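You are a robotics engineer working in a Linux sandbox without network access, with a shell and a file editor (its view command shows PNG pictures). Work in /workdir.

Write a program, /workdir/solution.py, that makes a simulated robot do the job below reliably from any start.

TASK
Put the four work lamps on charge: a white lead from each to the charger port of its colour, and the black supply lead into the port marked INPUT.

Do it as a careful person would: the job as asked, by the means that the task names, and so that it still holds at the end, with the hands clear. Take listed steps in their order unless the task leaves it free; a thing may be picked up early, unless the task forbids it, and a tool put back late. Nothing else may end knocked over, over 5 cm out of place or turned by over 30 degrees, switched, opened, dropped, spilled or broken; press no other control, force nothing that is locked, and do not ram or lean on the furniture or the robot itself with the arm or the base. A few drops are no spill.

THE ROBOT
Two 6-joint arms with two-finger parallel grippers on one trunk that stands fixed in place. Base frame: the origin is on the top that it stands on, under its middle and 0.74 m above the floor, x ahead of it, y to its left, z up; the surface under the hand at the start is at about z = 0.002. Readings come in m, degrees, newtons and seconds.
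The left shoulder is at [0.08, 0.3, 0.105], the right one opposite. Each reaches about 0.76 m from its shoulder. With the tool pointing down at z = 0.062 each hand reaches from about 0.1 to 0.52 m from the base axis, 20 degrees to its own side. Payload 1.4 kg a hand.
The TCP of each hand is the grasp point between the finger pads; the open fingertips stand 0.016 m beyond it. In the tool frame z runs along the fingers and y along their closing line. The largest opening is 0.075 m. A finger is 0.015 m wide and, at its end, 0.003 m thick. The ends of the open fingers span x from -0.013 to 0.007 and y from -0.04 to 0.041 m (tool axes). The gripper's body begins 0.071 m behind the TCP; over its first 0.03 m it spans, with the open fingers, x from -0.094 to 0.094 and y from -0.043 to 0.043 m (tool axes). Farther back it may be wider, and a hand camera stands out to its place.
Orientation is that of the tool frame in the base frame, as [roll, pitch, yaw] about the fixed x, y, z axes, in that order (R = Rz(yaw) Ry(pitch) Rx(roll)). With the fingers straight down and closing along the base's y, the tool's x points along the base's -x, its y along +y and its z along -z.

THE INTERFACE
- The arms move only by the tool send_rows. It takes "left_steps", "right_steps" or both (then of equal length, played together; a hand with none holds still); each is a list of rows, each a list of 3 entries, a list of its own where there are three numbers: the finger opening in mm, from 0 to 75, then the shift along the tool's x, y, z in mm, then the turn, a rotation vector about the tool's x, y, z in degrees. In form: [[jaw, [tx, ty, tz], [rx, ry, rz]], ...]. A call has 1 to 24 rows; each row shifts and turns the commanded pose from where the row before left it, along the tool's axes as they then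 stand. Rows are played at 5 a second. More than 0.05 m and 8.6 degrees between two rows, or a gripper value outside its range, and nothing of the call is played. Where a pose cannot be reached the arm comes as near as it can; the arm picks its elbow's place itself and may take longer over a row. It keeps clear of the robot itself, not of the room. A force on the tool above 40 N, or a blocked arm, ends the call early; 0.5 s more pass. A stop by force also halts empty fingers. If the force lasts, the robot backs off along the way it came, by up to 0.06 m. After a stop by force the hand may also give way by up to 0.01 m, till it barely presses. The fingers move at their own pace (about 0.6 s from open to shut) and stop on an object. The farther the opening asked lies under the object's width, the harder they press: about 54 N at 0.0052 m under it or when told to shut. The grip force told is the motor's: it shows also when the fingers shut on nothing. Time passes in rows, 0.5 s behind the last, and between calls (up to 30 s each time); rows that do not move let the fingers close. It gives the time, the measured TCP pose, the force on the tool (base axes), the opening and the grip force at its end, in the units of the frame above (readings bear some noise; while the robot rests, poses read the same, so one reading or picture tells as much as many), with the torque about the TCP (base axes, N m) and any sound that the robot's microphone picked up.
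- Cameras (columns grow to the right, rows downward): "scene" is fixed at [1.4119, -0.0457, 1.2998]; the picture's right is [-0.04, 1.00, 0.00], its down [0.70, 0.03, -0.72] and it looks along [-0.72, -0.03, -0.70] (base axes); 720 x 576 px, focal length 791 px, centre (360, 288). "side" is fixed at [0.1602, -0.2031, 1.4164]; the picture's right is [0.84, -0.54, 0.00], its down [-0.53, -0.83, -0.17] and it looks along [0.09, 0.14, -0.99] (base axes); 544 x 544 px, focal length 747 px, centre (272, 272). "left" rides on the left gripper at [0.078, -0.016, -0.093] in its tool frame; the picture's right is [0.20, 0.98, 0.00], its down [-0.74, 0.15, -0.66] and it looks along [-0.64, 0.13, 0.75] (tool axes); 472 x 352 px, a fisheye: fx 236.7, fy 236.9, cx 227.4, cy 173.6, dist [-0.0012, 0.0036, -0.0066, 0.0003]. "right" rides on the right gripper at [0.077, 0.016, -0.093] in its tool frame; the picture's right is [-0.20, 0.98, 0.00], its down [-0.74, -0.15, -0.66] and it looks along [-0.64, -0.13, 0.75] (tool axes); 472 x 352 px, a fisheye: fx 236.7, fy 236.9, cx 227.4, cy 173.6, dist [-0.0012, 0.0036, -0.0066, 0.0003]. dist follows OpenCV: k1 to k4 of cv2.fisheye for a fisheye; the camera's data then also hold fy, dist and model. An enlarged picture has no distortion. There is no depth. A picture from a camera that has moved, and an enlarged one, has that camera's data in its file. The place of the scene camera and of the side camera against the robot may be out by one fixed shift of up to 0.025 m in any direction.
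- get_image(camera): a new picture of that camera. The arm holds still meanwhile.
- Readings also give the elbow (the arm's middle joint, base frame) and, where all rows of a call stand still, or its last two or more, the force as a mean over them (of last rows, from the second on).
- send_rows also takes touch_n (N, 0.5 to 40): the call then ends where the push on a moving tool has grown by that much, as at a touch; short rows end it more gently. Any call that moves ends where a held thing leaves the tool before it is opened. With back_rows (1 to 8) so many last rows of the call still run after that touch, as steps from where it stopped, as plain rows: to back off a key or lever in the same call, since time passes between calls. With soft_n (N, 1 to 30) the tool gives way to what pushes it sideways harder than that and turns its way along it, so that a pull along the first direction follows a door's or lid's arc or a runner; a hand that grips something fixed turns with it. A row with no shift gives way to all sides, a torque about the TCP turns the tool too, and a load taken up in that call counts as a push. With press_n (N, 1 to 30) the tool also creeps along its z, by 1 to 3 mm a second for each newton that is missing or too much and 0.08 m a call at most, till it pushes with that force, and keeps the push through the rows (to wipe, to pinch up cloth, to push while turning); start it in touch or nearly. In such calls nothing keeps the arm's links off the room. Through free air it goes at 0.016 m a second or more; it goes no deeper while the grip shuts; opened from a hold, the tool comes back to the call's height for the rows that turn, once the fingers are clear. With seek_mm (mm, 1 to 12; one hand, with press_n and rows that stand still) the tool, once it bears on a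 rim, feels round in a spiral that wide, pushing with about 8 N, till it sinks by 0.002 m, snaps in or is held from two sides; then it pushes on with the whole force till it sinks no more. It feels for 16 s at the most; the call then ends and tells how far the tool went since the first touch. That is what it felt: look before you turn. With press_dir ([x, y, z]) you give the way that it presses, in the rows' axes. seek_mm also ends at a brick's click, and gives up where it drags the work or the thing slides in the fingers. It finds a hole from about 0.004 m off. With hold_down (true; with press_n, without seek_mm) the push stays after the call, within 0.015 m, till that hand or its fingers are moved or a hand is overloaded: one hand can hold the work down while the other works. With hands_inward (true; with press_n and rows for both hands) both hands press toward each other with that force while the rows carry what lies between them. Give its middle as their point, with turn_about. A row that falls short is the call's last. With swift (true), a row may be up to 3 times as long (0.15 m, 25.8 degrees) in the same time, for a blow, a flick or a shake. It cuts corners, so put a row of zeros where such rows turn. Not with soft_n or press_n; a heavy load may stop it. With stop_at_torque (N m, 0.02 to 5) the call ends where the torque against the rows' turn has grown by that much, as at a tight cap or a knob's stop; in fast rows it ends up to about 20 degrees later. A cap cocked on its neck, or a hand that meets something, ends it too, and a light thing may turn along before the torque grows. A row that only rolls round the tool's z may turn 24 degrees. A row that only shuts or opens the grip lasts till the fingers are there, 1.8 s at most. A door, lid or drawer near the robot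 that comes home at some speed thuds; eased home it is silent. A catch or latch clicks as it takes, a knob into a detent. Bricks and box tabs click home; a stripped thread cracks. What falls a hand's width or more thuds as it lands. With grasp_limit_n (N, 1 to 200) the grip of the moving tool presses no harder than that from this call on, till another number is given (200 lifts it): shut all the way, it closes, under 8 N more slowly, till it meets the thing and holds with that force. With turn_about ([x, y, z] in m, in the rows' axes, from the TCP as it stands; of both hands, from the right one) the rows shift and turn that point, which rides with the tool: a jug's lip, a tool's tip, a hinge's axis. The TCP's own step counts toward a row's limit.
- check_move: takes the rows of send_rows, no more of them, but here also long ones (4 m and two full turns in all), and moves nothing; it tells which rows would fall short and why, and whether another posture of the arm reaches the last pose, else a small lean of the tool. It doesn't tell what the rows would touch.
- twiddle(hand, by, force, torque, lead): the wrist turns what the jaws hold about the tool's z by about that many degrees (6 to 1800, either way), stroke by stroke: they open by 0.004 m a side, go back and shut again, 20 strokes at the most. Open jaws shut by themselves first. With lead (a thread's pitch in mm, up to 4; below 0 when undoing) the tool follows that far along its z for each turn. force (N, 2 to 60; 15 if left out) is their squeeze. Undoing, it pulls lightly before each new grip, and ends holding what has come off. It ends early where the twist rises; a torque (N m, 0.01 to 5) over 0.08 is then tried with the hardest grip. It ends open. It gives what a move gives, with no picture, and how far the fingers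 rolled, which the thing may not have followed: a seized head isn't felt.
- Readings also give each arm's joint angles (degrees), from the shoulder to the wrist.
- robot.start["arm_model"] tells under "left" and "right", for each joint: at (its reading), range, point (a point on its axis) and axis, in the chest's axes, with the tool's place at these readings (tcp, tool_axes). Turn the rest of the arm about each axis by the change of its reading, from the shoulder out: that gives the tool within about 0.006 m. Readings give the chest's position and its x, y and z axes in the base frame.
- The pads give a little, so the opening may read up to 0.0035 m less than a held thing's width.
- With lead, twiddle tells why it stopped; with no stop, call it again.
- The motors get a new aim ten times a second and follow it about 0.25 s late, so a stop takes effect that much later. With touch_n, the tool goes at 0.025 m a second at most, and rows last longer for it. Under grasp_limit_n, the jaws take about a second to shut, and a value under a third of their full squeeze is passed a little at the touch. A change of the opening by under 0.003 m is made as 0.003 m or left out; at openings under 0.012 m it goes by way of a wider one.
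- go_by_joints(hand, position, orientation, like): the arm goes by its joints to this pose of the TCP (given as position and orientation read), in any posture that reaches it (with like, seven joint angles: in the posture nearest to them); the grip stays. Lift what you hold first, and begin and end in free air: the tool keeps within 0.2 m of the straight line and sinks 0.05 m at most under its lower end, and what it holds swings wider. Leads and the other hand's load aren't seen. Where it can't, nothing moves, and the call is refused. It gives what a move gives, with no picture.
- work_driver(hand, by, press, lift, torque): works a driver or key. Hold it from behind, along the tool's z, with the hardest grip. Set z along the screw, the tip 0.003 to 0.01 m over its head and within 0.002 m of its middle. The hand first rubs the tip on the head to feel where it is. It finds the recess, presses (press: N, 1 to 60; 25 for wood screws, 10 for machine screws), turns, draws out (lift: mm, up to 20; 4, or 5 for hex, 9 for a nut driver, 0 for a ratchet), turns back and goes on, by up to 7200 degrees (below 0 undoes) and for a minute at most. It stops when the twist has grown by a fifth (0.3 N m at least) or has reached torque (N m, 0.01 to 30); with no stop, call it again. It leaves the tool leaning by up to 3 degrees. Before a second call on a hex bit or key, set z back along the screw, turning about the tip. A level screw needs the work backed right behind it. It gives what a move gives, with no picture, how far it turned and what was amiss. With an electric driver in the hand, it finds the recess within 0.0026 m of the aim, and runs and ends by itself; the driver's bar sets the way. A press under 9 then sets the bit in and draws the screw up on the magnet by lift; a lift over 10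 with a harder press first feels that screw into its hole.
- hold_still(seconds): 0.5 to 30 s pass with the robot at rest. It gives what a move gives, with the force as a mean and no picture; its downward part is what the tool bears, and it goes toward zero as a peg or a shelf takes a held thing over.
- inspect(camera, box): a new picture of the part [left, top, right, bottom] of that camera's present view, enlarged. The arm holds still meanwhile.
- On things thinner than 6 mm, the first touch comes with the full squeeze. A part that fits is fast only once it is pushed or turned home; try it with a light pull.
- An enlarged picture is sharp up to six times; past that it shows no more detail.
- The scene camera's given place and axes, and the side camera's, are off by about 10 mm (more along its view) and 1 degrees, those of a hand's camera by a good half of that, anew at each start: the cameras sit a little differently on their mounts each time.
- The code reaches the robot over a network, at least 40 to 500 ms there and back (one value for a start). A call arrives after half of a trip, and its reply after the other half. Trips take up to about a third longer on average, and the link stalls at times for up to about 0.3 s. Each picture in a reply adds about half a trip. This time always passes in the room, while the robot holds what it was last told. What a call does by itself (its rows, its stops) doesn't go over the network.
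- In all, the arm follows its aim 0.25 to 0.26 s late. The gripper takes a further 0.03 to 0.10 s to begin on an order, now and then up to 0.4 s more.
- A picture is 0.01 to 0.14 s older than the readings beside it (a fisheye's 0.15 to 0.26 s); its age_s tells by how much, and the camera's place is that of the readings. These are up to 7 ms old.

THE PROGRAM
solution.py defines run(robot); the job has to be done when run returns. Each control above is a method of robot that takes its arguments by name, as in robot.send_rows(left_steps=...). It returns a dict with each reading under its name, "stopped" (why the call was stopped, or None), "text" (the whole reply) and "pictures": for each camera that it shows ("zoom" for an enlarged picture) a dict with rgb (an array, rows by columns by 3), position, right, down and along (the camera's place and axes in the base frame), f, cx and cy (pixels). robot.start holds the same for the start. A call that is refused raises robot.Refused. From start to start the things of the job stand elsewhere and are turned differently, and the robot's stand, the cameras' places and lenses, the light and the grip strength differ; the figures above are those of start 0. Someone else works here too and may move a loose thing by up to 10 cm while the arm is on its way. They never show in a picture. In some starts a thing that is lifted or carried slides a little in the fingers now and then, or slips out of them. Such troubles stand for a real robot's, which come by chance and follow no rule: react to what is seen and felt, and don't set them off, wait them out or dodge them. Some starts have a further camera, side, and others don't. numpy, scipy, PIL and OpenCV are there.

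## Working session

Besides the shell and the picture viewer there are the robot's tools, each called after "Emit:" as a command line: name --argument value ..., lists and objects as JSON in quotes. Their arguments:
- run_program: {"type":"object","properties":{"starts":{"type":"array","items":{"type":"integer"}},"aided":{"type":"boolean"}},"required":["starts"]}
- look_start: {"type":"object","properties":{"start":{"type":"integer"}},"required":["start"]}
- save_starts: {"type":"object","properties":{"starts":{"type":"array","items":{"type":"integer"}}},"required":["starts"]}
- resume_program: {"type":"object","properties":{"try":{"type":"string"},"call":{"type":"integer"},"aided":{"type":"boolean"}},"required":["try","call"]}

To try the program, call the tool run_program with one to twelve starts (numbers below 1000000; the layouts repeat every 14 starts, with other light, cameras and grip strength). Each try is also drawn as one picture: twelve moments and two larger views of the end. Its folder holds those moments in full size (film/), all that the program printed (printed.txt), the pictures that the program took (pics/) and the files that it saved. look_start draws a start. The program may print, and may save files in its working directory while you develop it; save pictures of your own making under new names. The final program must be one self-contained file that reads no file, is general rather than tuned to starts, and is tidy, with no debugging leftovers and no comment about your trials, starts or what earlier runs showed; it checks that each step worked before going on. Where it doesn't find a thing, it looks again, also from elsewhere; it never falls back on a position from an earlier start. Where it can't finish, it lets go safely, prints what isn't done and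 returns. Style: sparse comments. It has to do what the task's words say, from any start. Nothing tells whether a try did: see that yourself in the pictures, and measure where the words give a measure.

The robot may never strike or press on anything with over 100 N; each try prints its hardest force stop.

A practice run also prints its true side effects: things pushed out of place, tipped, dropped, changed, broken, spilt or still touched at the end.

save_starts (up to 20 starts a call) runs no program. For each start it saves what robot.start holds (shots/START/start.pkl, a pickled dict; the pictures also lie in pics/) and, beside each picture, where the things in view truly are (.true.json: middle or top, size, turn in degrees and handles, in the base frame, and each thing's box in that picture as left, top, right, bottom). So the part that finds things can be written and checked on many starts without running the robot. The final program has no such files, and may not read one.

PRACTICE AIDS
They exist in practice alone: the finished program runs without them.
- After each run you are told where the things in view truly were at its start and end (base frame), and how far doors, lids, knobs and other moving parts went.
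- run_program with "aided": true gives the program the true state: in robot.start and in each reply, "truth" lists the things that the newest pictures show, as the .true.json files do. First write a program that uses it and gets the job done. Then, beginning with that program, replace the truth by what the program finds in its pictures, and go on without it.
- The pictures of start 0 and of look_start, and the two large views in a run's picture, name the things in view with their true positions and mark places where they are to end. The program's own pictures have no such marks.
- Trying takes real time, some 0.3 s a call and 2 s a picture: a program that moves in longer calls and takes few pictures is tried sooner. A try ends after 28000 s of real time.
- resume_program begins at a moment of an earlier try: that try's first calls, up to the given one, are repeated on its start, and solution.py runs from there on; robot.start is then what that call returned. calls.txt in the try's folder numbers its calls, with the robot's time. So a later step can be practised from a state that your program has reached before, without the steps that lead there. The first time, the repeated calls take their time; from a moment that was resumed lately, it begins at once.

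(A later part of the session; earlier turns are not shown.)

```bash
cd /workdir && cat src/p7.py src/p8.py
```

```text
# ---------------------------------------------------------------- arms

JOINTS = [0, 1, 3, 4, 5, 6]
STIFFNESS = np.array([80, 80, 80, 10, 10, 10.0])
SAFE_Z = 0.082


class Stuck(Exception):
    """A step could not be done."""


class Arm:
    """Poses are given in the base frame; tilt and lift correct what the motors read."""

    def __init__(self, robot, side):
        self.robot, self.side = robot, side
        model, chest = robot.start["arm_model"][side], np.array(robot.start["chest position"])
        self.home = np.radians(model["at"])[JOINTS]
        self.limits = np.radians(model["range"])[JOINTS]
        self.points = np.array(model["point"])[JOINTS] + chest
        self.axes = unit(np.array(model["axis"])[JOINTS])
        self.rest = frame(Rotation.from_matrix(np.array(model["tool_axes"]).T).as_matrix(), model["tcp"] + chest)
        self.rising = np.radians([0.3, 0.85, 0.6, 0.55, 0.55, 0.7])
        self.falling = -np.radians([0.3, 1.15, 1.0, 0.6, 0.55, 0.7])
        self.tilt, self.lift = np.eye(3), 0.0
        self.jaw, self.adrift, self.heard = 75.0, False, ""
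        self.take(robot.start)
        self.command, self.park = self.read.copy(), self.read.copy()
        self.lens = Lens(robot.start["pictures"][side])
        self.mount = self.nominal = inv(self.read) @ told_pose(robot.start["pictures"][side])

    def take(self, reply):
        side = self.side
        self.read = frame(Rotation.from_euler("xyz", reply[side + "_orientation"], degrees=True).as_matrix(),
                          reply[side + "_position"])
        self.q = self.solve(self.read, np.radians(reply[side + "_joint angles"])[JOINTS])[0]
        self.gap, self.force = reply[side + "_finger_gap"], np.array(reply[side + "_ft_force"])
        self.reply = reply

    @property
    def pose(self):
        return frame(self.tilt @ self.read[:3, :3], self.read[:3, 3] + EZ * self.lift)

    def trim(self, view, top):
        """Corrects the readings, and the view, by a lamp's or the charger's level top; gives its corrected pose."""
        before = self.pose
        self.tilt = rotv(np.cross(top[:3, 2], EZ)) @ self.tilt
        self.lift += TOP_Z - (self.pose @ inv(before) @ top)[2, 3]
        view.pose = self.pose @ inv(before) @ view.pose
        log("trim", self.side, np.degrees(logr(self.tilt)), self.lift / MM, lv=2)  #D
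        return self.pose @ inv(before) @ top

    def forward(self, q):
        M, points, axes = np.eye(4), [], []
        for point, axis, turn in zip(self.points, self.axes, q - self.home):
            points.append(apply(M, point))
            axes.append(M[:3, :3] @ axis)
            R = rotv(axis * turn)
            M = M @ frame(R, point - R @ point)
        M, axes = M @ self.rest, np.array(axes)
        return M, np.vstack([np.cross(axes, M[:3, 3] - points).T, axes.T])

    def solve(self, M, q):
        q, scale = q.copy(), np.array([1, 1, 1, 0.2, 0.2, 0.2])
        for _ in range(40):
            at, J = self.forward(q)
            e = np.r_[M[:3, 3] - at[:3, 3], logr(M[:3, :3] @ at[:3, :3].T)] * scale
            if np.abs(e).max() < 2e-6:
                break
            J = J * scale[:, None]
            step = np.linalg.solve(J.T @ J + 1e-5 * np.eye(6), J.T @ e)
            q += step * min(1, 0.3 / np.abs(step).max())
        return q, np.abs(e).max()

    def joints(self, M, q=None):
        read = frame(self.tilt.T @ M[:3, :3], M[:3, 3] - EZ * self.lift)
        return self.solve(read, self.q if q is None else q)

    def reaches(self, M, spare=0.012):
        """Whether the pose, and one a little farther out, lie inside the joints' ranges."""
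        out = unit((M[:3, 3] - self.points[0]) * [1, 1, 0]) * spare
        for target in (M, shift(*out) @ M):
            q, miss = self.joints(target, self.home)
            if miss > 1e-4 or (q < self.limits[:, 0] + 0.02).any() or (q > self.limits[:, 1] - 0.02).any():
                return False
        return True

    def leant(self, M):
        """The pose with the fingers leaning outward as little as brings it in reach, or None."""
        axis = np.cross(unit((M[:3, 3] - self.points[0]) * [1, 1, 0]), EZ)
        poses = (frame(rotv(axis * angle) @ M[:3, :3], M[:3, 3]) for angle in np.arange(0, 0.55, 0.03))
        return next((pose for pose in poses if self.reaches(pose, 0.004)), None)

    def eased(self, M):
        pose = self.leant(M)
        return M if pose is None else pose

    def rows(self, poses):
        """The rows from the command through these poses, and the pose after each row."""
        rows, stops = [], [self.command]
        for M in poses:
            at = stops[-1]
            move, turn = M[:3, 3] - at[:3, 3], logr(M[:3, :3] @ at[:3, :3].T)
            n = int(max(np.linalg.norm(move) / 0.048, np.linalg.norm(turn) / 0.145)) + 1
            for k in range(1, n + 1):
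                R = stops[-1][:3, :3]
                rows.append([float(self.jaw), (R.T @ move / n / MM).tolist(), np.degrees(R.T @ turn / n).tolist()])
                stops.append(frame(rotv(turn * k / n) @ at[:3, :3], at[:3, 3] + move * k / n))
        return rows, stops[1:]

    def allows(self, qs):
        """Whether the arm's own checks let these commands through."""
        rows = self.rows([self.forward(q)[0] for q in qs])[0]
        text = self.robot.check_move(**{self.side + "_steps": rows[:24]})["text"]
        if "fall short" in text: log("short", text)  #D
        return "fall short" not in text

    def send(self, poses):
        """Plays the commands; tells whether all of them were let through."""
        (rows, stops), self.heard = self.rows(poses), ""
        for first in range(0, len(rows), 24):
            self.take(self.robot.send_rows(**{self.side + "_steps": rows[first:first + 24]}))
            self.heard += str(self.reply.get("heard", ""))
            if "heard" in self.reply: log("heard", self.reply["heard"])  #D
            if self.reply["stopped"] or "out of reach" in self.reply["text"]: log("STOPPED", self.side, self.reply["stopped"], [k[40:] + str(v) for k, v in self.reply.items() if "reach" in k], self.force, self.gap)  #D
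            if self.reply["stopped"]:
                self.command = self.read.copy()
                self.adrift |= "now the measured" not in str(self.reply["stopped"])
                return False
            short = re.search(r"out of reach.*?row (\d+)", self.reply["text"])
            if short:
                self.command, self.adrift = stops[first + int(short[1]) - 1], True
                return False
        self.command = stops[-1]
        return True

    def drive(self, qs):
        return self.send([self.forward(q)[0] for q in qs])

    def glide(self, goal):
        """Commands in small steps of the joints from the present one to this one."""
        now = self.solve(self.command, self.q)[0]
        steps = int(np.abs(goal - now).max() / 0.1) + 1
        return [now + (goal - now) * k / steps for k in range(1, steps + 1)]

    def relax(self):
        for _ in range(3):
            goal = self.q + (self.rising + self.falling) / 2
            if self.drive(self.glide(goal) + [goal]):
                return

    def rise(self, z=SAFE_Z):
        """Goes straight up into free air; after a hard push or a stop it sets the commanded pose anew there."""
        if self.pose[2, 3] < z - 0.008:
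            self.move(self.eased(shift(z=z - self.pose[2, 3]) @ self.pose), free=False)
        if self.adrift:
            pose = shift(z=0.008) @ self.read
            angles = Rotation.from_matrix(pose[:3, :3]).as_euler("xyz", degrees=True).tolist()
            with contextlib.suppress(self.robot.Refused):
                self.take(self.robot.go_by_joints(hand=self.side, position=pose[:3, 3].tolist(), orientation=angles,
                                                  like=self.reply[self.side + "_joint angles"]))
                self.command, self.adrift = pose, False

    def travel(self, M):
        """Goes to a pose by way of a height that clears everything on the table."""
        self.rise()
        over = shift(z=max(0.0, SAFE_Z - M[2, 3])) @ M
        if abs(wrap(heading(M) - heading(self.pose))) > 2:
            self.move(down_at(*self.pose[:3, 3]))
        return self.move(self.eased(over), self.eased(M))

    def leaning(self, M, force, point):
        """The command under which the soft joints rest at a pose while a point of it pushes with this force."""
        q = self.joints(M)[0]
        J = self.forward(q)[1]
        torque = J.T @ np.r_[force, np.cross(point - M[:3, 3], force)]
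        return q + (self.rising + self.falling) / 2 + torque / STIFFNESS

    def bear(self, M, force, point):
        """Pushes like that, unless the command would come too near the robot's body or a joint's end."""
        qs = self.glide(self.leaning(M, force, point))
        if not self.allows(qs + [self.leaning(M, force + 0.7 * unit(force), point)]):
            return False
        self.drive(qs + qs[-1:] * 2)
        return True

    def path(self, stops, step):
        """Joint angles along straight lines through the stops."""
        at, qs = self.pose, [self.q]
        for M in stops:
            if len(qs) > 1 and np.allclose(M, at):
                continue
            move, turn = M[:3, 3] - at[:3, 3], logr(M[:3, :3] @ at[:3, :3].T)
            n = int(max(np.linalg.norm(move) / step, np.linalg.norm(turn) / (4 * step))) + 1
            for k in np.arange(1, n + 1) / n:
                q, miss = self.joints(frame(rotv(turn * k) @ at[:3, :3], at[:3, 3] + move * k), qs[-1])
                if miss > 0.004:
                    raise Stuck("a pose is out of reach")
                qs.append(np.clip(q, self.limits[:, 0] + 0.02, self.limits[:, 1] - 0.02))
            at = M
        return qs

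    def lead(self, qs):
        """The path's commands: each joint is led by its friction, on the side that it moves to."""
        middle, band = (self.rising + self.falling) / 2, (self.rising - self.falling) / 2
        side, out = np.zeros(6), []
        for a, b in zip(qs, qs[1:]):
            side = np.where(np.abs(b - a) > [6e-4, 6e-4, 6e-4, 1e-3, 1e-3, 3e-3], np.sign(b - a), side)
            out.append(b + middle + band * side)
        return out, side

    def move(self, *stops, step=0.03, free=True):
        """Goes through the stops and gives by how much it missed; in free air it learns the joints' friction."""
        qs = self.path(stops, step)
        commands, side = self.lead(qs)
        whole = self.drive(commands + commands[-1:] * 2 + [qs[-1] + (self.rising + self.falling) / 2])
        miss, twist = np.linalg.norm(offset(self.pose, stops[-1]).reshape(2, 3), axis=1)[::-1]
        self.adrift |= bool(miss > (0.015 if free else 0.03) or twist > 0.12)
        if not whole and (self.reply["stopped"] or miss > 0.008):
            raise Stuck("a move was cut short")
        if free and whole and miss < 0.015:
            short = np.clip(qs[-1] - self.q, -0.006, 0.006) * np.where(np.abs(qs[-1] - qs[0]) > 0.005, 0.7, 0.35)
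            self.rising = np.clip(self.rising + short * (side > 0), -0.01, 0.05)
            self.falling = np.clip(self.falling + short * (side < 0), -0.05, 0.01)
        log("move", self.side, stops[-1][:3, 3] / MM, "err", (self.pose[:3, 3] - stops[-1][:3, 3]) / MM, np.degrees(self.q - qs[-1]), np.degrees(qs[-1] - qs[0]), lv=2)  #D
        return miss

    def grip(self, jaw):
        self.jaw = jaw
        self.send([self.command] * 2)

    def calibrate(self):
        """Finds where the hand's camera truly sits."""
        side, best = np.sign(self.park[1, 3]), 0.0
        for x, y in ((0.33, 0.2), (0.3, 0.1), (0.3, 0.26)):
            self.travel(down_at(x, side * y, SAFE_Z))
            shots = []
            for jaw in (66, 20):
                self.grip(jaw)
                shots.append((self.look(patch(self.pose, (-25, 18), (-48, 48), 10)), self.gap))
            mount, quality = find_mount(shots, self.nominal)
            log("mount", self.side, S6(offset(self.nominal, mount)), quality)  #D
            if quality > best:
                self.mount, best = mount, quality
            if best > 0.85:
                break
        self.jaw = 75

    def look(self, points):
        """An enlarged picture that shows these points of the base frame, as far as the camera can."""
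        camera = self.pose @ self.mount
        box = self.lens.box(apply(inv(camera), points))
        pic = self.robot.inspect(camera=self.side, box=box)["pictures"]["zoom"]
        view = View(pic, camera)
        view.covers = finger_covers(self.mount, self.gap)
        keep(self, view, pic, box)  #D
        return view


# ---------------------------------------------------------------- knowing the table

class Lamp:
    def __init__(self, colour, pose):
        self.colour, self.pose, self.backed = colour, pose, None


class Port:
    """A socket on a lamp, or on the charger at y mm from its middle."""

    def __init__(self, name, kind, holder, y=None, lamp=None):
        self.name, self.kind, self.holder, self.y, self.lamp = name, kind, holder, y, lamp
        self.plug, self.failures = None, 0

    @property
    def pose(self):
        return self.holder.pose @ (LAMP_PORT if self.y is None else shift(y=self.y * MM) @ CHARGER_PORT)

    def plug_at(self, depth, y=0.0, z=0.0):
        """The pose of a plug whose tip is so many mm inside."""
        return self.pose @ shift(depth * MM - SHAPES[self.kind].reach, y * MM, z * MM)


class Charger:
    def __init__(self, pose, colours):
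        self.pose, self.colours = pose, colours


class Table:
    """What is known of the things on the table, and the looking that keeps it true."""

    def __init__(self, robot):
        self.arms = {side: Arm(robot, side) for side in ("right", "left")}
        self.busy = None
        self.charger, self.lamps, self.rails, self.ports = None, {}, {}, []
        self.plugs, self.stale = [], True

    def use(self, side):
        """Gives an arm, with the other one out of its way."""
        if self.busy and self.busy.side != side:
            self.busy.travel(self.busy.park)
        self.busy = self.arms[side]
        return self.busy

    def side_of(self, pose):
        return "left" if pose[1, 3] > self.charger.pose[1, 3] else "right"

    def overview(self, side, x, y, z=0.15, yaw=0.0):
        """A wide picture from above, and the ranges of x and y that it covers."""
        arm = self.use(side)
        arm.jaw = 75
        arm.travel(down_at(x, y, z, yaw))
        ground = frame(yawed(yaw), (x, y + 0.02 * np.sign(arm.park[1, 3]), 0))
        view = arm.look(patch(ground, (-85, 140), (-125, 125), 10))
        corners = patch(ground, (-100, 180), (-170, 170))
        return arm, view, tuple(zip(corners.min(0)[:2], corners.max(0)[:2]))

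    def find_the_charger(self):
        for side, x, y in (("right", 0.26, -0.15), ("right", 0.24, -0.07), ("right", 0.28, -0.23),
                           ("right", 0.21, -0.15), ("left", 0.26, 0.05), ("left", 0.26, 0.2), ("right", 0.26, -0.35)):
            arm, view, area = self.overview(side, x, y, 0.14)
            pose, colours = find_charger(view, label_rows(view, *area, 4))
            if colours:
                self.charger = Charger(arm.trim(view, pose), colours)
                log("charger", P3(self.charger.pose), colours)  #D
                return
        raise Stuck("the charger was not found")

    def find_the_lamps(self):
        """Looks along the row, then behind and in front of it, until all lamps and both rails are known."""
        middle = self.charger.pose[1, 3]
        row = [(side, x, middle + sign * y, 0.15, 0.0) for x, spacing in ((0.22, (0.15, 0.29)), (0.25, (0.22, 0.35)))
               for side, sign in (("right", -1), ("left", 1)) for y in spacing]
        behind = [(side, x, sign * y, 0.15, -1.1 * sign) for x, y in ((0.12, 0.07), (0.15, 0.12))
                  for side, sign in (("left", 1), ("right", -1))]
        front = [("left" if y > 0 else "right", 0.31, y, 0.15, 0.0) for y in middle + np.arange(0.35, -0.36, -0.14)]
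        for stand in row[:4] + behind[:1] + row[4:] + behind[1:] + front:
            arm, view, area = self.overview(*stand)
            found = find_lamps(view, *area)
            if found:
                before = view.pose
                arm.trim(view, min((pose for _, pose in found), key=lambda M: dist(M[:3, 3], before[:3, 3])))
            for colour, pose in found:
                lamp = self.lamps.setdefault(colour, Lamp(colour, None))
                if lamp.pose is None:
                    lamp.pose = level(view.pose @ inv(before) @ pose, TOP_Z)
                    log("lamp", colour, P3(lamp.pose))  #D
            if arm.side not in self.rails and stand in row:
                self.note_rail(arm.side, view)
            known = [lamp.colour for lamp in self.lamps.values() if lamp.pose is not None]
            if set(known) >= set(self.charger.colours) and len(self.rails) == 2:
                return
        raise Stuck("not all lamps and rails were found")

    def note_rail(self, side, view):
        x, y = self.charger.pose[:2, 3]
        sign = 1 if side == "left" else -1
        rail = find_rail(view, (x - 0.12, x), sorted((y + sign * 0.09, y + sign * 0.45)))
        if rail:
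            front, inner = rail[0], rail[1 if sign > 0 else 2]
            if view.sees(apply(inv(view.pose), (front - 0.008, inner - sign * 0.012, RAIL_Z))):
                self.rails[side] = (front, inner)
                log("rail", side, np.array(rail) / MM)  #D

    def sight(self, arm, holder, y=0, trim=False):
        """Measures a lamp, or the charger round its port at y, from where the arm stands."""
        for wide in (0, 25):
            if holder is self.charger:
                span = max(-84, y - 84) - wide, min(84, y + 84) + wide
                view = arm.look(patch(holder.pose, (-14 - wide, 14 + wide), span))
                x, middle = holder.pose[:2, 3]
                rows = label_rows(view, (x - 0.05, x + 0.05), (middle - 0.12, middle + 0.12), 2)
                pose = find_charger(view, itertools.chain([holder.pose], rows), holder.colours)[0]
            else:
                view = arm.look(patch(holder.pose, (-36 - wide, 36 + wide), (-46 - wide, 46 + wide)))
                pose = fit_lamp(view, holder.pose)
                if pose is None:
                    pose = dict(find_lamps(view, *around(holder.pose[:3, 3], 0.1))).get(holder.colour)
            if pose is not None:
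                holder.pose = arm.trim(view, pose) if trim else pose
                return
        raise Stuck("it is not to be seen where it stood")

    def visit(self, lamp):
        """Looks at a lamp from close by, and searches for it if it is gone; gives the arm that is there."""
        for _ in range(2):
            arm = self.use(self.side_of(lamp.pose))
            x, y = lamp.pose[:2, 3]
            arm.jaw = 75
            if x > self.rails[arm.side][0]:
                arm.travel(down_at(x + 0.045, y, 0.1))
            else:
                arm.travel(shift(z=0.055) @ self.lamp_grip(arm, lamp.pose))
            try:
                self.sight(arm, lamp, trim=True)
                log("visit", lamp.colour, P3(lamp.pose))  #D
                return arm
            except Stuck:
                last, lamp.pose = lamp.pose, None
                try:
                    self.find_the_lamps()
                finally:
                    lamp.pose = last if lamp.pose is None else lamp.pose
        raise Stuck(f"the {lamp.colour} lamp cannot be made out")

    @staticmethod
    def lamp_grip(arm, pose, aside=0.0):
        """The fingers lie on its front and back, with their tips above the height of a rail."""
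        yaw = heading(pose) - np.sign(arm.park[1, 3]) * np.pi / 2
        return down_at(*pose[:2, 3], RAIL_Z + 4 * MM + TIP_Z, yaw) @ shift(aside)

    def solids(self):
        solids = [block(self.charger.pose, (-70, 13), (-85, 85), (-52, 0))]
        return solids + [block(lamp.pose, (-35, 35), (-42, 42), (-52, 0)) for lamp in self.lamps.values()]

    def plugs_in(self, view, x, y, kinds=tuple(SHAPES), least=LIKELY):
        """The loose plugs in a picture, without what only looks like one on a lamp, the charger or a port."""
        found, covers = find_plugs(view, x, y, kinds, least), list(view.covers)
        for solid in self.solids() + [block(port.pose, (-34, 0), (-15, 15), (-4, 4)) for port in self.ports if port.plug]:
            view.hide(solid)
        found = [plug for plug in found if view.sees(apply(inv(view.pose) @ plug.pose, (-20 * MM, 0, 0)))]
        view.covers = covers
        return found

    def loose(self):
        if self.stale:
            self.stale = False
            self.scan()
        return [plug for plug in self.plugs if all(port.plug is not plug for port in self.ports)]

    def scan(self):
        """Finds all loose plugs, and by their cords which of them belong together."""
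        wanted = {kind: sum(port.kind == kind and not port.plug for port in self.ports) for kind in SHAPES}
        low, high = self.rails["right"][1] - 0.18, self.rails["left"][1] + 0.17
        sightings, gaps, same = [], {}, {}
        for x, z, ys in ((0.3, 0.15, np.linspace(low, high, 7)), (0.22, 0.15, np.linspace(high, low, 6)),
                         (0.36, 0.12, np.linspace(low - 0.05, high + 0.05, 8))):
            for y in ys:
                _, view, area = self.overview("left" if y > 0 else "right", x, y, z)
                found = self.plugs_in(view, *area)
                log("scan", int(y / MM), *("%s %s %.2f" % (p.kind, P3(p.pose), p.merit) for p in found), lv=2)  #D
                sightings += [(plug, view) for plug in found]
                if {"round", "flat"} <= {plug.kind for plug in found}:
                    gaps.update(cord_gaps(view, [plug for plug in found if plug.kind != "black"]))
                same = merged(sightings)
                best = [plug for kind in SHAPES for plug in
                        [p for p in dict.fromkeys(same.values()) if p.kind == kind][:wanted[kind]]]
                sure = len(best) == sum(wanted.values()) and all(plug.merit > LIKELY + 0.06 for plug in best)
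                if sure and x != 0.3:
                    break
            if sure:
                break
        known = self.recognise(best)
        self.pair([(known.get(same[a]), known.get(same[b]), gap) for (a, b), gap in gaps.items()])
        for p in self.loose(): log("plug", p.kind, P3(p.pose), p.merit, P3(p.mate.pose) if p.mate else "")  #D

    def recognise(self, found):
        """Tells which known plug each found one is, taking it that as few as possible have moved."""
        known = {plug: plug for plug in found}
        for kind in SHAPES:
            old, new = ([plug for plug in plugs if plug.kind == kind] for plugs in (self.loose(), found))
            for a, b in matches(old, new, lambda a, b: np.sqrt(max(dist(a.place, b.place), 0.015))):
                a.pose, a.merit, known[b] = b.pose, b.merit, a
        self.plugs += [plug for plug in found if known[plug] is plug]
        return known

    def pair(self, gaps):
        loose = self.loose()
        free = [plug for plug in loose if plug.mate is None or plug.mate in loose]

        def cost(a, b):
            gap = min([gap for c, d, gap in gaps if (c, d) == (a, b)] + [110])
            return gap + 500 * dist(a.place, b.place) + 20 * dist(a.pose[:2, 0], b.pose[:2, 0]) - 60 * (a.mate is b)

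        pairs = matches(*([plug for plug in free if plug.kind == kind] for kind in ("round", "flat")), cost)
        log("pair", [round(cost(a, b)) for a, b in pairs])  #D
        for plug in free:
            plug.mate = None
        for a, b in pairs:
            a.mate, b.mate = b, a

    def socket(self, lamp):
        return next(port for port in self.ports if port.holder is lamp)

    def refind(self, arm, plug):
        """Looks at a plug from above; if it is no longer near where it lay, all plugs are searched anew."""
        others = [other for other in self.loose() if other.kind == plug.kind and other is not plug]
        yaw = np.clip(wrap(heading(plug.pose) - np.pi), -0.6, 0.6)
        arm.jaw = 75
        for dx, dy, radius, least in ((0.02, 0, 60, LIKELY), (0.05, 0, 60, LIKELY), (0.03, 0.025, 90, LIKELY - 0.07)):
            arm.travel(down_at(*plug.place, SAFE_Z, yaw) @ shift(-dx, dy))
            view = arm.look(patch(shift(*plug.place), (-radius, radius), (-radius, radius), 7))
            kinds = ["black"] if plug.kind == "black" else ["flat", "round"]
            for seen in self.plugs_in(view, *around(plug.place, (radius + 15) * MM), kinds, least):
                limit = min([(radius - 20) * MM] + [dist(seen.place, other.place) for other in others])
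                if seen.kind == plug.kind and dist(seen.place, plug.place) < limit:
                    log("refind", plug.kind, P3(plug.pose), "->", P3(seen.pose), seen.merit)  #D
                    plug.pose = seen.pose
                    return
        self.stale = True
        raise Stuck("a plug is not where it lay")


def matches(these, those, cost):
    table = np.reshape([cost(a, b) for a in these for b in those], (len(these), len(those)))
    return [(these[i], those[j]) for i, j in zip(*optimize.linear_sum_assignment(table))]


def merged(sightings):
    """Maps each sighting of a plug to the best sighting of the same plug, best first."""
    same, best = {}, []
    for plug, view in sorted(sightings, key=lambda s: -s[0].merit - 0.12 * (s[0].kind == "flat")):
        twins = [other for other, seen_in in best if seen_in is not view
                 and dist(other.place, plug.place) < (0.042 if other.kind == plug.kind else 0.018)]
        same[plug] = twins[0] if twins else plug
        if not twins:
            best.append((plug, view))
    return same
```

```bash
cd /workdir && cat src/p0.py src/p1.py src/p2.py src/p3.py
```

```text
import os, pickle, sys, traceback, time  #D
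KEPT = []; NOTE = ['']; CLOCK = [0.0, 0]; REPLAY = None; OUT = ['.']  #D
def log(*a, lv=1):  #D
    import numpy as np  #D
    with np.printoptions(precision=2, suppress=True, linewidth=250):  #D
        s = '%6.1f %3d ' % tuple(CLOCK) + ' '.join(('%.3g' % x if isinstance(x, float) else str(x)) for x in a)  #D
    with open(OUT[0] + '/log.txt', 'a') as f: f.write(('   .' if lv > 1 else '') + s + '\n')  #D
def keep(arm, view, pic, box):  #D
    os.makedirs(OUT[0] + '/k', exist_ok=True); n = CLOCK[1]; view.n = n  #D
    who = '/'.join(f.name for f in traceback.extract_stack()[-5:-2])  #D
    pickle.dump(dict(pose=view.pose, side=arm.side, mount=arm.mount, nominal=arm.nominal, read=arm.read, q=arm.q, gap=arm.gap, box=box, who=who, note=NOTE[0], t=arm.reply['t']), open(OUT[0] + '/k/%03d.pkl' % n, 'wb'))  #D
    log('pic', n, arm.side, who, lv=2)  #D
def untape(path):  #D
    import cv2  #D
    name, given, reply = pickle.load(open(path, 'rb'))  #D
    for p in reply.get('pictures', {}).values(): p['rgb'] = cv2.imdecode(p['rgb'], -1)  #D
    return name, given, reply  #D
class Tape:  #D
    def __init__(self, robot):  #D
        self._robot = robot; self.Refused = robot.Refused; os.makedirs(OUT[0] + '/tape', exist_ok=True); CLOCK[:] = 0.0, -1  #D
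        self.start = self._call('start', {})  #D
    def _call(self, name, given):  #D
        import cv2  #D
        CLOCK[1] += 1; n = CLOCK[1]; path = OUT[0] + '/tape/%03d.pkl' % n  #D
        if REPLAY and n <= REPLAY[1]:  #D
            src = '/workdir/runs/%s/tape/%03d.pkl' % (REPLAY[0], n); was, _, reply = untape(src)  #D
            if was != name: raise SystemExit('tape differs at %d: %s, not %s' % (n, was, name))  #D
            if not os.path.lexists(path): os.symlink(os.path.realpath(src), path)  #D
        else:  #D
            try: reply = self._robot.start if name == 'start' else getattr(self._robot, name)(**given)  #D
            except self.Refused as e: reply = dict(refused=str(e)); log('REFUSED', name, e)  #D
            pics = {k: dict(p, rgb=cv2.imencode('.png', p['rgb'])[1]) for k, p in reply.get('pictures', {}).items()}  #D
            pickle.dump((name, given, dict(reply, pictures=pics)), open(path, 'wb'))  #D
        if 'refused' in reply: raise self.Refused(reply['refused'])  #D
        CLOCK[0] = reply.get('t', CLOCK[0])  #D
        return reply  #D
    def __getattr__(self, name):  #D
        return lambda **given: self._call(name, given)  #D
def S6(x):  #D
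    import numpy as np  #D
    return np.r_[np.degrees(x[:3]), x[3:] * 1000]  #D
def P3(M):  #D
    import numpy as np  #D
    return '(%.0f %.0f %.0f, %.0f)' % (*(M[:3, 3] * 1000), np.degrees(np.arctan2(M[1, 0], M[0, 0])))  #D
"""Plugs the four work lamps and the supply lead into the charger."""
import contextlib
import functools
import itertools
import math
import re

import cv2
import numpy as np
from scipy import ndimage, optimize, sparse
from scipy.sparse import csgraph
from scipy.spatial.transform import Rotation

MM = 1e-3
TABLE_Z, TOP_Z = 2 * MM, 54 * MM
DOWN = np.diag([-1.0, 1.0, -1.0])
EX, EY, EZ = np.eye(3)


# ---------------------------------------------------------------- geometry

def rotv(v):
    return cv2.Rodrigues(np.asarray(v, float))[0]


def logr(R):
    return Rotation.from_matrix(R).as_rotvec()


def yawed(angle):
    return rotv(EZ * angle)


def frame(R=np.eye(3), p=(0, 0, 0)):
    M = np.eye(4)
    M[:3, :3], M[:3, 3] = R, p
    return M


def shift(x=0.0, y=0.0, z=0.0):
    return frame(p=(x, y, z))


def inv(M):
    return frame(M[:3, :3].T, -M[:3, :3].T @ M[:3, 3])


def apply(M, P):
    return np.asarray(P, float) @ M[:3, :3].T + M[:3, 3]


def nudge(M, x):
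    """M turned by x[:3] and shifted by x[3:] in its own axes."""
    return M @ frame(rotv(x[:3]), x[3:])


def offset(A, B):
    D = inv(A) @ B
    return np.r_[logr(D[:3, :3]), D[:3, 3]]


def heading(M):
    return np.arctan2(M[1, 0], M[0, 0])


def level(M, z):
    return frame(yawed(heading(M)), (M[0, 3], M[1, 3], z))


def pitched(angle):
    return frame(rotv(EY * angle))


def unit(v):
    v = np.asarray(v, float)
    return v / (np.linalg.norm(v, axis=-1, keepdims=True) + 1e-12)


def dist(a, b):
    return np.linalg.norm(np.asarray(a) - np.asarray(b), axis=-1)


def wrap(a):
    return (a + np.pi) % (2 * np.pi) - np.pi


def line(a, b, n):
    """n samples of a straight edge given in mm: rows of point and direction."""
    a, b = np.array(a, float) * MM, np.array(b, float) * MM
    s = (np.arange(n)[:, None] + 0.5) / n
    return np.hstack([a + s * (b - a), np.tile(unit(b - a), (n, 1))])


def within(polygon, points, margin=0.0):
    """Whether points lie in a convex polygon, as cv2.convexHull orders it."""
    inside = True
    for corner, side in zip(polygon, unit(np.roll(polygon, -1, 0) - polygon)):
        inside = inside & (side[0] * (points[..., 1] - corner[1]) - side[1] * (points[..., 0] - corner[0]) > -margin)
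    return inside


def patch(M, x, y, z=0.0):
    """Corners of a rectangle of a frame, given by its ranges in mm."""
    return apply(M, np.array([(a, b, z) for a in x for b in y]) * MM)


def block(M, x, y, z):
    return np.vstack([patch(M, x, y, height) for height in z])


def down_at(x, y, z, yaw=0.0):
    return frame(yawed(yaw) @ DOWN, (x, y, z))


# ---------------------------------------------------------------- pictures

def told_pose(pic):
    axes = np.array([pic["right"], pic["down"], pic["along"]], float).T
    return frame(Rotation.from_matrix(axes).as_matrix(), pic["position"])


class Lens:
    """Chooses boxes in a fisheye picture; an enlargement shows the square round a box's undistorted corners."""

    def __init__(self, pic):
        rows, cols = np.shape(pic["rgb"])[:2]
        u, half, top, tall = np.meshgrid(np.arange(40, cols - 39, 6), np.arange(30, cols // 2, 5),
                                         np.arange(0, rows // 2, 6), (0.25, 0.6, 1.0))
        boxes = np.stack([u - half, top, u + half, top + 2 * half * tall], -1).reshape(-1, 4).astype(int)
        d = (boxes[:, [[0, 1], [2, 1], [0, 3], [2, 3]]] - (pic["cx"], pic["cy"])) / pic["f"]
        angle = np.linalg.norm(d, axis=-1, keepdims=True) + 1e-9
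        valid = (angle.max((1, 2)) < 1.04) & (boxes[:, 0] >= 0) & (boxes[:, 2] <= cols) & (boxes[:, 3] <= rows)
        flat = (d / angle * np.tan(angle))[valid]
        self.boxes, self.middle = boxes[valid], (flat.max(1) + flat.min(1)) / 2
        self.half = (flat.max(1) - flat.min(1)).max(1) / 2

    def box(self, P):
        flat = P[:, :2] / np.maximum(P[:, 2:], 0.3 * np.linalg.norm(P, axis=1, keepdims=True))
        beyond = np.abs(flat - self.middle[:, None]).max(-1) - 0.97 * self.half[:, None]
        return self.boxes[np.argmin(self.half + 12 * np.clip(beyond, 0, None).mean(1))].tolist()


class View:
    """An enlarged picture; pose is the camera's place in the base frame."""

    def __init__(self, pic, pose):
        self.rgb = np.asarray(pic["rgb"])[..., :3].astype(np.float32)
        self.f = float(pic["f"])
        self.c = np.array([pic["cx"], pic["cy"]], float) - 0.5
        self.pose = pose
        self.size = np.array(self.rgb.shape[1::-1])
        self.smooth = cv2.GaussianBlur(self.rgb, (0, 0), 0.8)
        self.covers = []

    def slopes(self):
        """Colour gradients with soft shading taken out, in percent of the brightness."""
        broad = cv2.GaussianBlur(self.rgb, (0, 0), 3.5)
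        fine = (self.smooth - 0.7 * broad).astype(np.float32)
        return [np.gradient(fine, axis=k) * 100 / (broad.mean(2, keepdims=True) + 30) for k in (1, 0)]

    def project(self, P):
        return self.c + self.f * P[..., :2] / np.maximum(P[..., 2:], 1e-3)

    def inside(self, uv, margin=2):
        return ((uv >= margin) & (uv <= self.size - 1 - margin)).all(-1)

    def sees(self, P):
        """Whether points in the camera's frame are in the picture and clear of the fingers."""
        seen = self.inside(self.project(P)) & (P[..., 2] > 0.01)
        for cover in self.covers:
            seen &= ~within(cover, P[..., :2] / np.maximum(P[..., 2:], 1e-3), 0.003)
        return seen

    def hide(self, corners):
        """Leaves out what lies behind a solid with these corners in the base frame."""
        P = apply(inv(self.pose), corners)
        self.covers.append(cv2.convexHull((P[:, :2] / np.maximum(P[:, 2:], 0.02)).astype(np.float32))[:, 0])

    def sample(self, uv, img=None):
        img = self.smooth if img is None else img
        m = uv.reshape(-1, uv.shape[-2], 2).astype(np.float32)
        out = cv2.remap(img, m, None, cv2.INTER_LINEAR, borderMode=cv2.BORDER_REPLICATE)
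        return out.reshape(uv.shape[:-1] + img.shape[2:])

    def trace(self, M, edges):
        """Pixels and picture normals of edge samples whose frame lies at M in the camera's."""
        uv = self.project(apply(M, edges[:, :3]))
        t = unit(self.project(apply(M, edges[:, :3] + 1e-4 * edges[:, 3:6])) - uv)
        return uv, t[:, ::-1] * [1, -1]

    def search(self, uv, normal, reach, strength):
        """Finds the best step along each normal; strength scores the colour gradients."""
        s = np.arange(-reach - 1.0, reach + 1.1, 0.5)
        along = normal[:, ::-1] * [-1, 1]
        pts = uv[:, None] + s[:, None] * normal[:, None]
        prof = sum(self.sample(pts + k * along[:, None]) for k in (-2, -1, 0, 1, 2)) / 5
        score = strength(prof[:, 2:] - prof[:, :-2]) * 100 / (prof.mean((1, 2))[:, None] + 30)
        s = s[1:-1]
        peak = (score[:, 1:-1] >= score[:, :-2]) & (score[:, 1:-1] > score[:, 2:])
        merit = np.sqrt(np.clip(score[:, 1:-1], 0, None)) * peak / (1 + (s[1:-1] / reach) ** 2)
        k, i = merit.argmax(1) + 1, np.arange(len(uv))
        a, b, c = score[i, k - 1], score[i, k], score[i, k + 1]
        d = s[k] + 0.25 * (a - c) / np.minimum(a - 2 * b + c, -1e-6)
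        found = uv + np.clip(d, -reach, reach)[:, None] * normal
        return found, np.where(self.inside(found, 3) & (merit.max(1) > 0), b, 0.0)


def fit_edges(M, parts, reaches, prior, bleed=0.5):
    """Fits a pose in the camera's frame to edges; gives the pose and each sample's error in pixels.

    parts(M) lists (view, edges, strength). Blur shifts edges, so each part may swell by about bleed pixels."""
    steps = np.eye(6) * 1e-6
    for reach in reaches:
        hits = []
        for view, edges, strength in parts(M):
            edges = edges[view.sees(apply(M, edges[:, :3]))]
            if len(edges):
                uv, normal = view.trace(M, edges)
                hits.append((view, edges[:, :3], normal, *view.search(uv, normal, reach, strength)))
        if not hits:
            return M, np.full(1, np.inf)
        trust = np.clip(np.concatenate([hit[4] for hit in hits]) / 3 - 0.3, 0, 1)
        member = np.repeat(np.eye(len(hits)), [len(hit[1]) for hit in hits], 0)
        scale, swell = max(0.5, reach / 5), np.zeros(len(hits))

        def errors(M):
            pixels = [((view.project(apply(M, P)) - found) * normal).sum(1) for view, P, normal, found, _ in hits]
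            return np.concatenate([np.concatenate(pixels) + member @ swell, prior(M), swell / bleed])

        for _ in range(4):
            r = errors(M)
            J = np.array([(errors(nudge(M, step)) - r) * 1e6 for step in steps]).T
            pad = np.zeros((len(r) - len(trust) - len(hits), len(hits)))
            J = np.hstack([J, np.vstack([member, pad, np.eye(len(hits)) / bleed])])
            w = np.ones(len(r))
            w[:len(trust)] = trust / (scale ** 2 + r[:len(trust)] ** 2)
            x = -np.linalg.solve(J.T @ (J * w[:, None]), J.T @ (r * w))
            M, swell = nudge(M, x[:6]), swell + x[6:]
    return M, np.where(trust > 0.2, np.abs(errors(M)[:len(trust)]), np.inf)


def vote(view, M, edges, moves):
    """Of many small moves of a pose, the one that lays the edges best on sharp steps, and its score."""
    edges = edges[view.sees(apply(M, edges[:, :3]))]
    if not len(edges):
        return M, 0.0
    P, normal = edges[:, :3], view.trace(M, edges)[1]
    uv = view.project(apply(M, P + moves[:, None, 3:] + np.cross(moves[:, None, :3], P)))
    gradient = sum(view.sample(uv, slope) * normal[:, k, None] for k, slope in enumerate(view.slopes))
    score = np.sqrt(np.minimum(differs(gradient), 12)).mean(1)
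    return nudge(M, moves[score.argmax()]), float(score.max())


def brighter(gradient):
    return gradient.mean(-1)


def differs(gradient):
    grey = gradient.mean(-1)
    return np.sqrt(grey ** 2 + 2 * ((gradient - grey[..., None]) ** 2).sum(-1))


class Map:
    """A picture laid onto a level plane; rows run along x, columns along y."""

    def __init__(self, view, x, y, z, cell):
        grid = np.meshgrid(np.arange(x[0], x[1], cell), np.arange(y[0], y[1], cell), indexing="ij")
        self.points, self.cell = np.stack([*grid, np.full_like(grid[0], z)], -1), cell
        P = apply(inv(view.pose), self.points)
        self.rgb, self.seen = view.sample(view.project(P), view.rgb), view.sees(P)
        self.tone = np.log(self.rgb.mean(2) + 12)
        self.vivid = (self.rgb.max(2) - self.rgb.min(2)) / (self.rgb.max(2) + 20)

    def sweep(self, layers, angles, score, apart):
        """Best places and headings by score(box); box gives a layer's mean over a patch (mm) and its share seen."""
        rows, cols = self.seen.shape
        size = int(np.hypot(rows, cols)) + 2
        seen = self.seen.astype(np.float32)
        best, facing = np.full((rows, cols), -np.inf, np.float32), np.zeros((rows, cols))
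        for angle in angles:
            A = cv2.getRotationMatrix2D(((cols - 1) / 2, (rows - 1) / 2), -np.degrees(angle), 1)
            A[:, 2] += (size - cols) / 2, (size - rows) / 2
            turned = [cv2.warpAffine(layer * seen, A, (size, size)) for layer in [*layers, seen]]
            memory = {}

            def mean(k, shape):
                if (k, shape) not in memory:
                    memory[k, shape] = cv2.blur(turned[k], shape, borderType=cv2.BORDER_CONSTANT)
                return memory[k, shape]

            def box(k, x, y, length, width):
                shape = tuple(2 * int(v * MM / self.cell / 2) + 1 for v in (width, length))
                B = A + [[0, 0, y * MM / self.cell], [0, 0, x * MM / self.cell]]
                total, share = (cv2.warpAffine(mean(i, shape), B, (cols, rows), flags=cv2.WARP_INVERSE_MAP | 1)
                                for i in (k, len(layers)))
                return total / np.maximum(share, 1e-3), share

            value = score(box)
            facing[value > best] = angle
            best = np.maximum(best, value)
        peaks = np.argwhere((best == ndimage.maximum_filter(best, 2 * int(apart / self.cell) + 1)) & (best > 0))
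        found = [(float(best[i, j]), frame(yawed(facing[i, j]), self.points[i, j])) for i, j in peaks]
        return sorted(found, key=lambda f: -f[0])


def around(p, radius):
    return (p[0] - radius, p[0] + radius), (p[1] - radius, p[1] + radius)


# ---------------------------------------------------------------- fingers

TIP_Z = 16 * MM
FINGER_EDGES = [((5.85, 3.5, 11.94), (5.75, 7.34, -9.75), 16), ((5.73, 8.39, -13.43), (5.6, 15.54, -30.38), 20),
                ((5.67, 1.06, 15.8), (5.67, 1.74, 15.8), 2), ((-35.83, 1.21, -17.68), (-12.57, -0.25, 6.66), 16)]


def finger_edges(gap):
    """Outline of both fingers in the tool frame; the inner edges show only when well open."""
    out = []
    for side in (-1, 1):
        for a, b, n in FINGER_EDGES[:4 if gap > 0.04 else 3]:
            a, b = (np.array([x, side * (gap / MM / 2 + y), z]) for x, y, z in (a, b))
            out.append(line(a, b, n) * [1, 1, 1, side, side, side])
    return np.vstack(out)


def finger_covers(mount, gap):
    """What the fingers hide, as polygons on the camera's unit plane."""
    pieces = [[(6, 0, 16), (6, 3, 16), (-4, 0, 16), (6, 8, -12), (6, 0, -12), (-30, 0, -12)],
              [(6, 8, -11), (6, 0, -11), (-30, 0, -11), (6, 32, -68), (6, 0, -68), (-80, 0, -68), (-80, 32, -68)]]
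    covers = []
    for side, piece in itertools.product((-1, 1), pieces):
        P = apply(inv(mount), (np.array(piece) * MM + EY * gap / 2) * [1, side, 1])
        covers.append(cv2.convexHull((P[:, :2] / P[:, 2:]).astype(np.float32))[:, 0])
    return covers


def find_mount(shots, nominal):
    """The camera's pose in the tool frame, from pictures of the fingers at known openings."""
    for view, _ in shots:
        view.covers = []
    models = [(view, finger_edges(gap), brighter) for view, gap in shots]
    shades = [cv2.GaussianBlur(np.log(view.rgb.mean(2) + 10), (0, 0), 2.5) for view, _ in shots]
    span = np.arange(-120, 121, 3.0)
    grid = np.stack(np.meshgrid(span, span), -1).reshape(-1, 1, 2)
    start, tries = inv(nominal), []
    for depth in np.arange(-30, 31, 6) * MM:
        M, score = shift(z=depth) @ start, 0
        for (view, edges, _), shade in zip(models, shades):
            uv, n = view.trace(M, edges)
            step = view.sample(uv + 6 * n + grid, shade) - view.sample(uv - 6 * n + grid, shade)
            score = score + np.clip(step, -0.4, 0.4).sum(1)
        move = grid[score.argmax(), 0] / view.f * apply(M, (0, 0, 0.005))[2]
        tries.append((score.max(), shift(*move) @ M))

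    def prior(M):
        return offset(nominal, inv(M)) / [0.012, 0.012, 0.012, 0.008, 0.008, 0.012]

    fits = [fit_edges(M, lambda M: models, (16, 12, 8, 5, 3, 3), prior)
            for _, M in sorted(tries, key=lambda t: -t[0])[:3]]
    M, error = max(fits, key=lambda fit: (fit[1] < 0.7).sum())
    return inv(M), (error < 0.7).sum() / max(np.isfinite(error).sum(), 0.5 * len(error))
```

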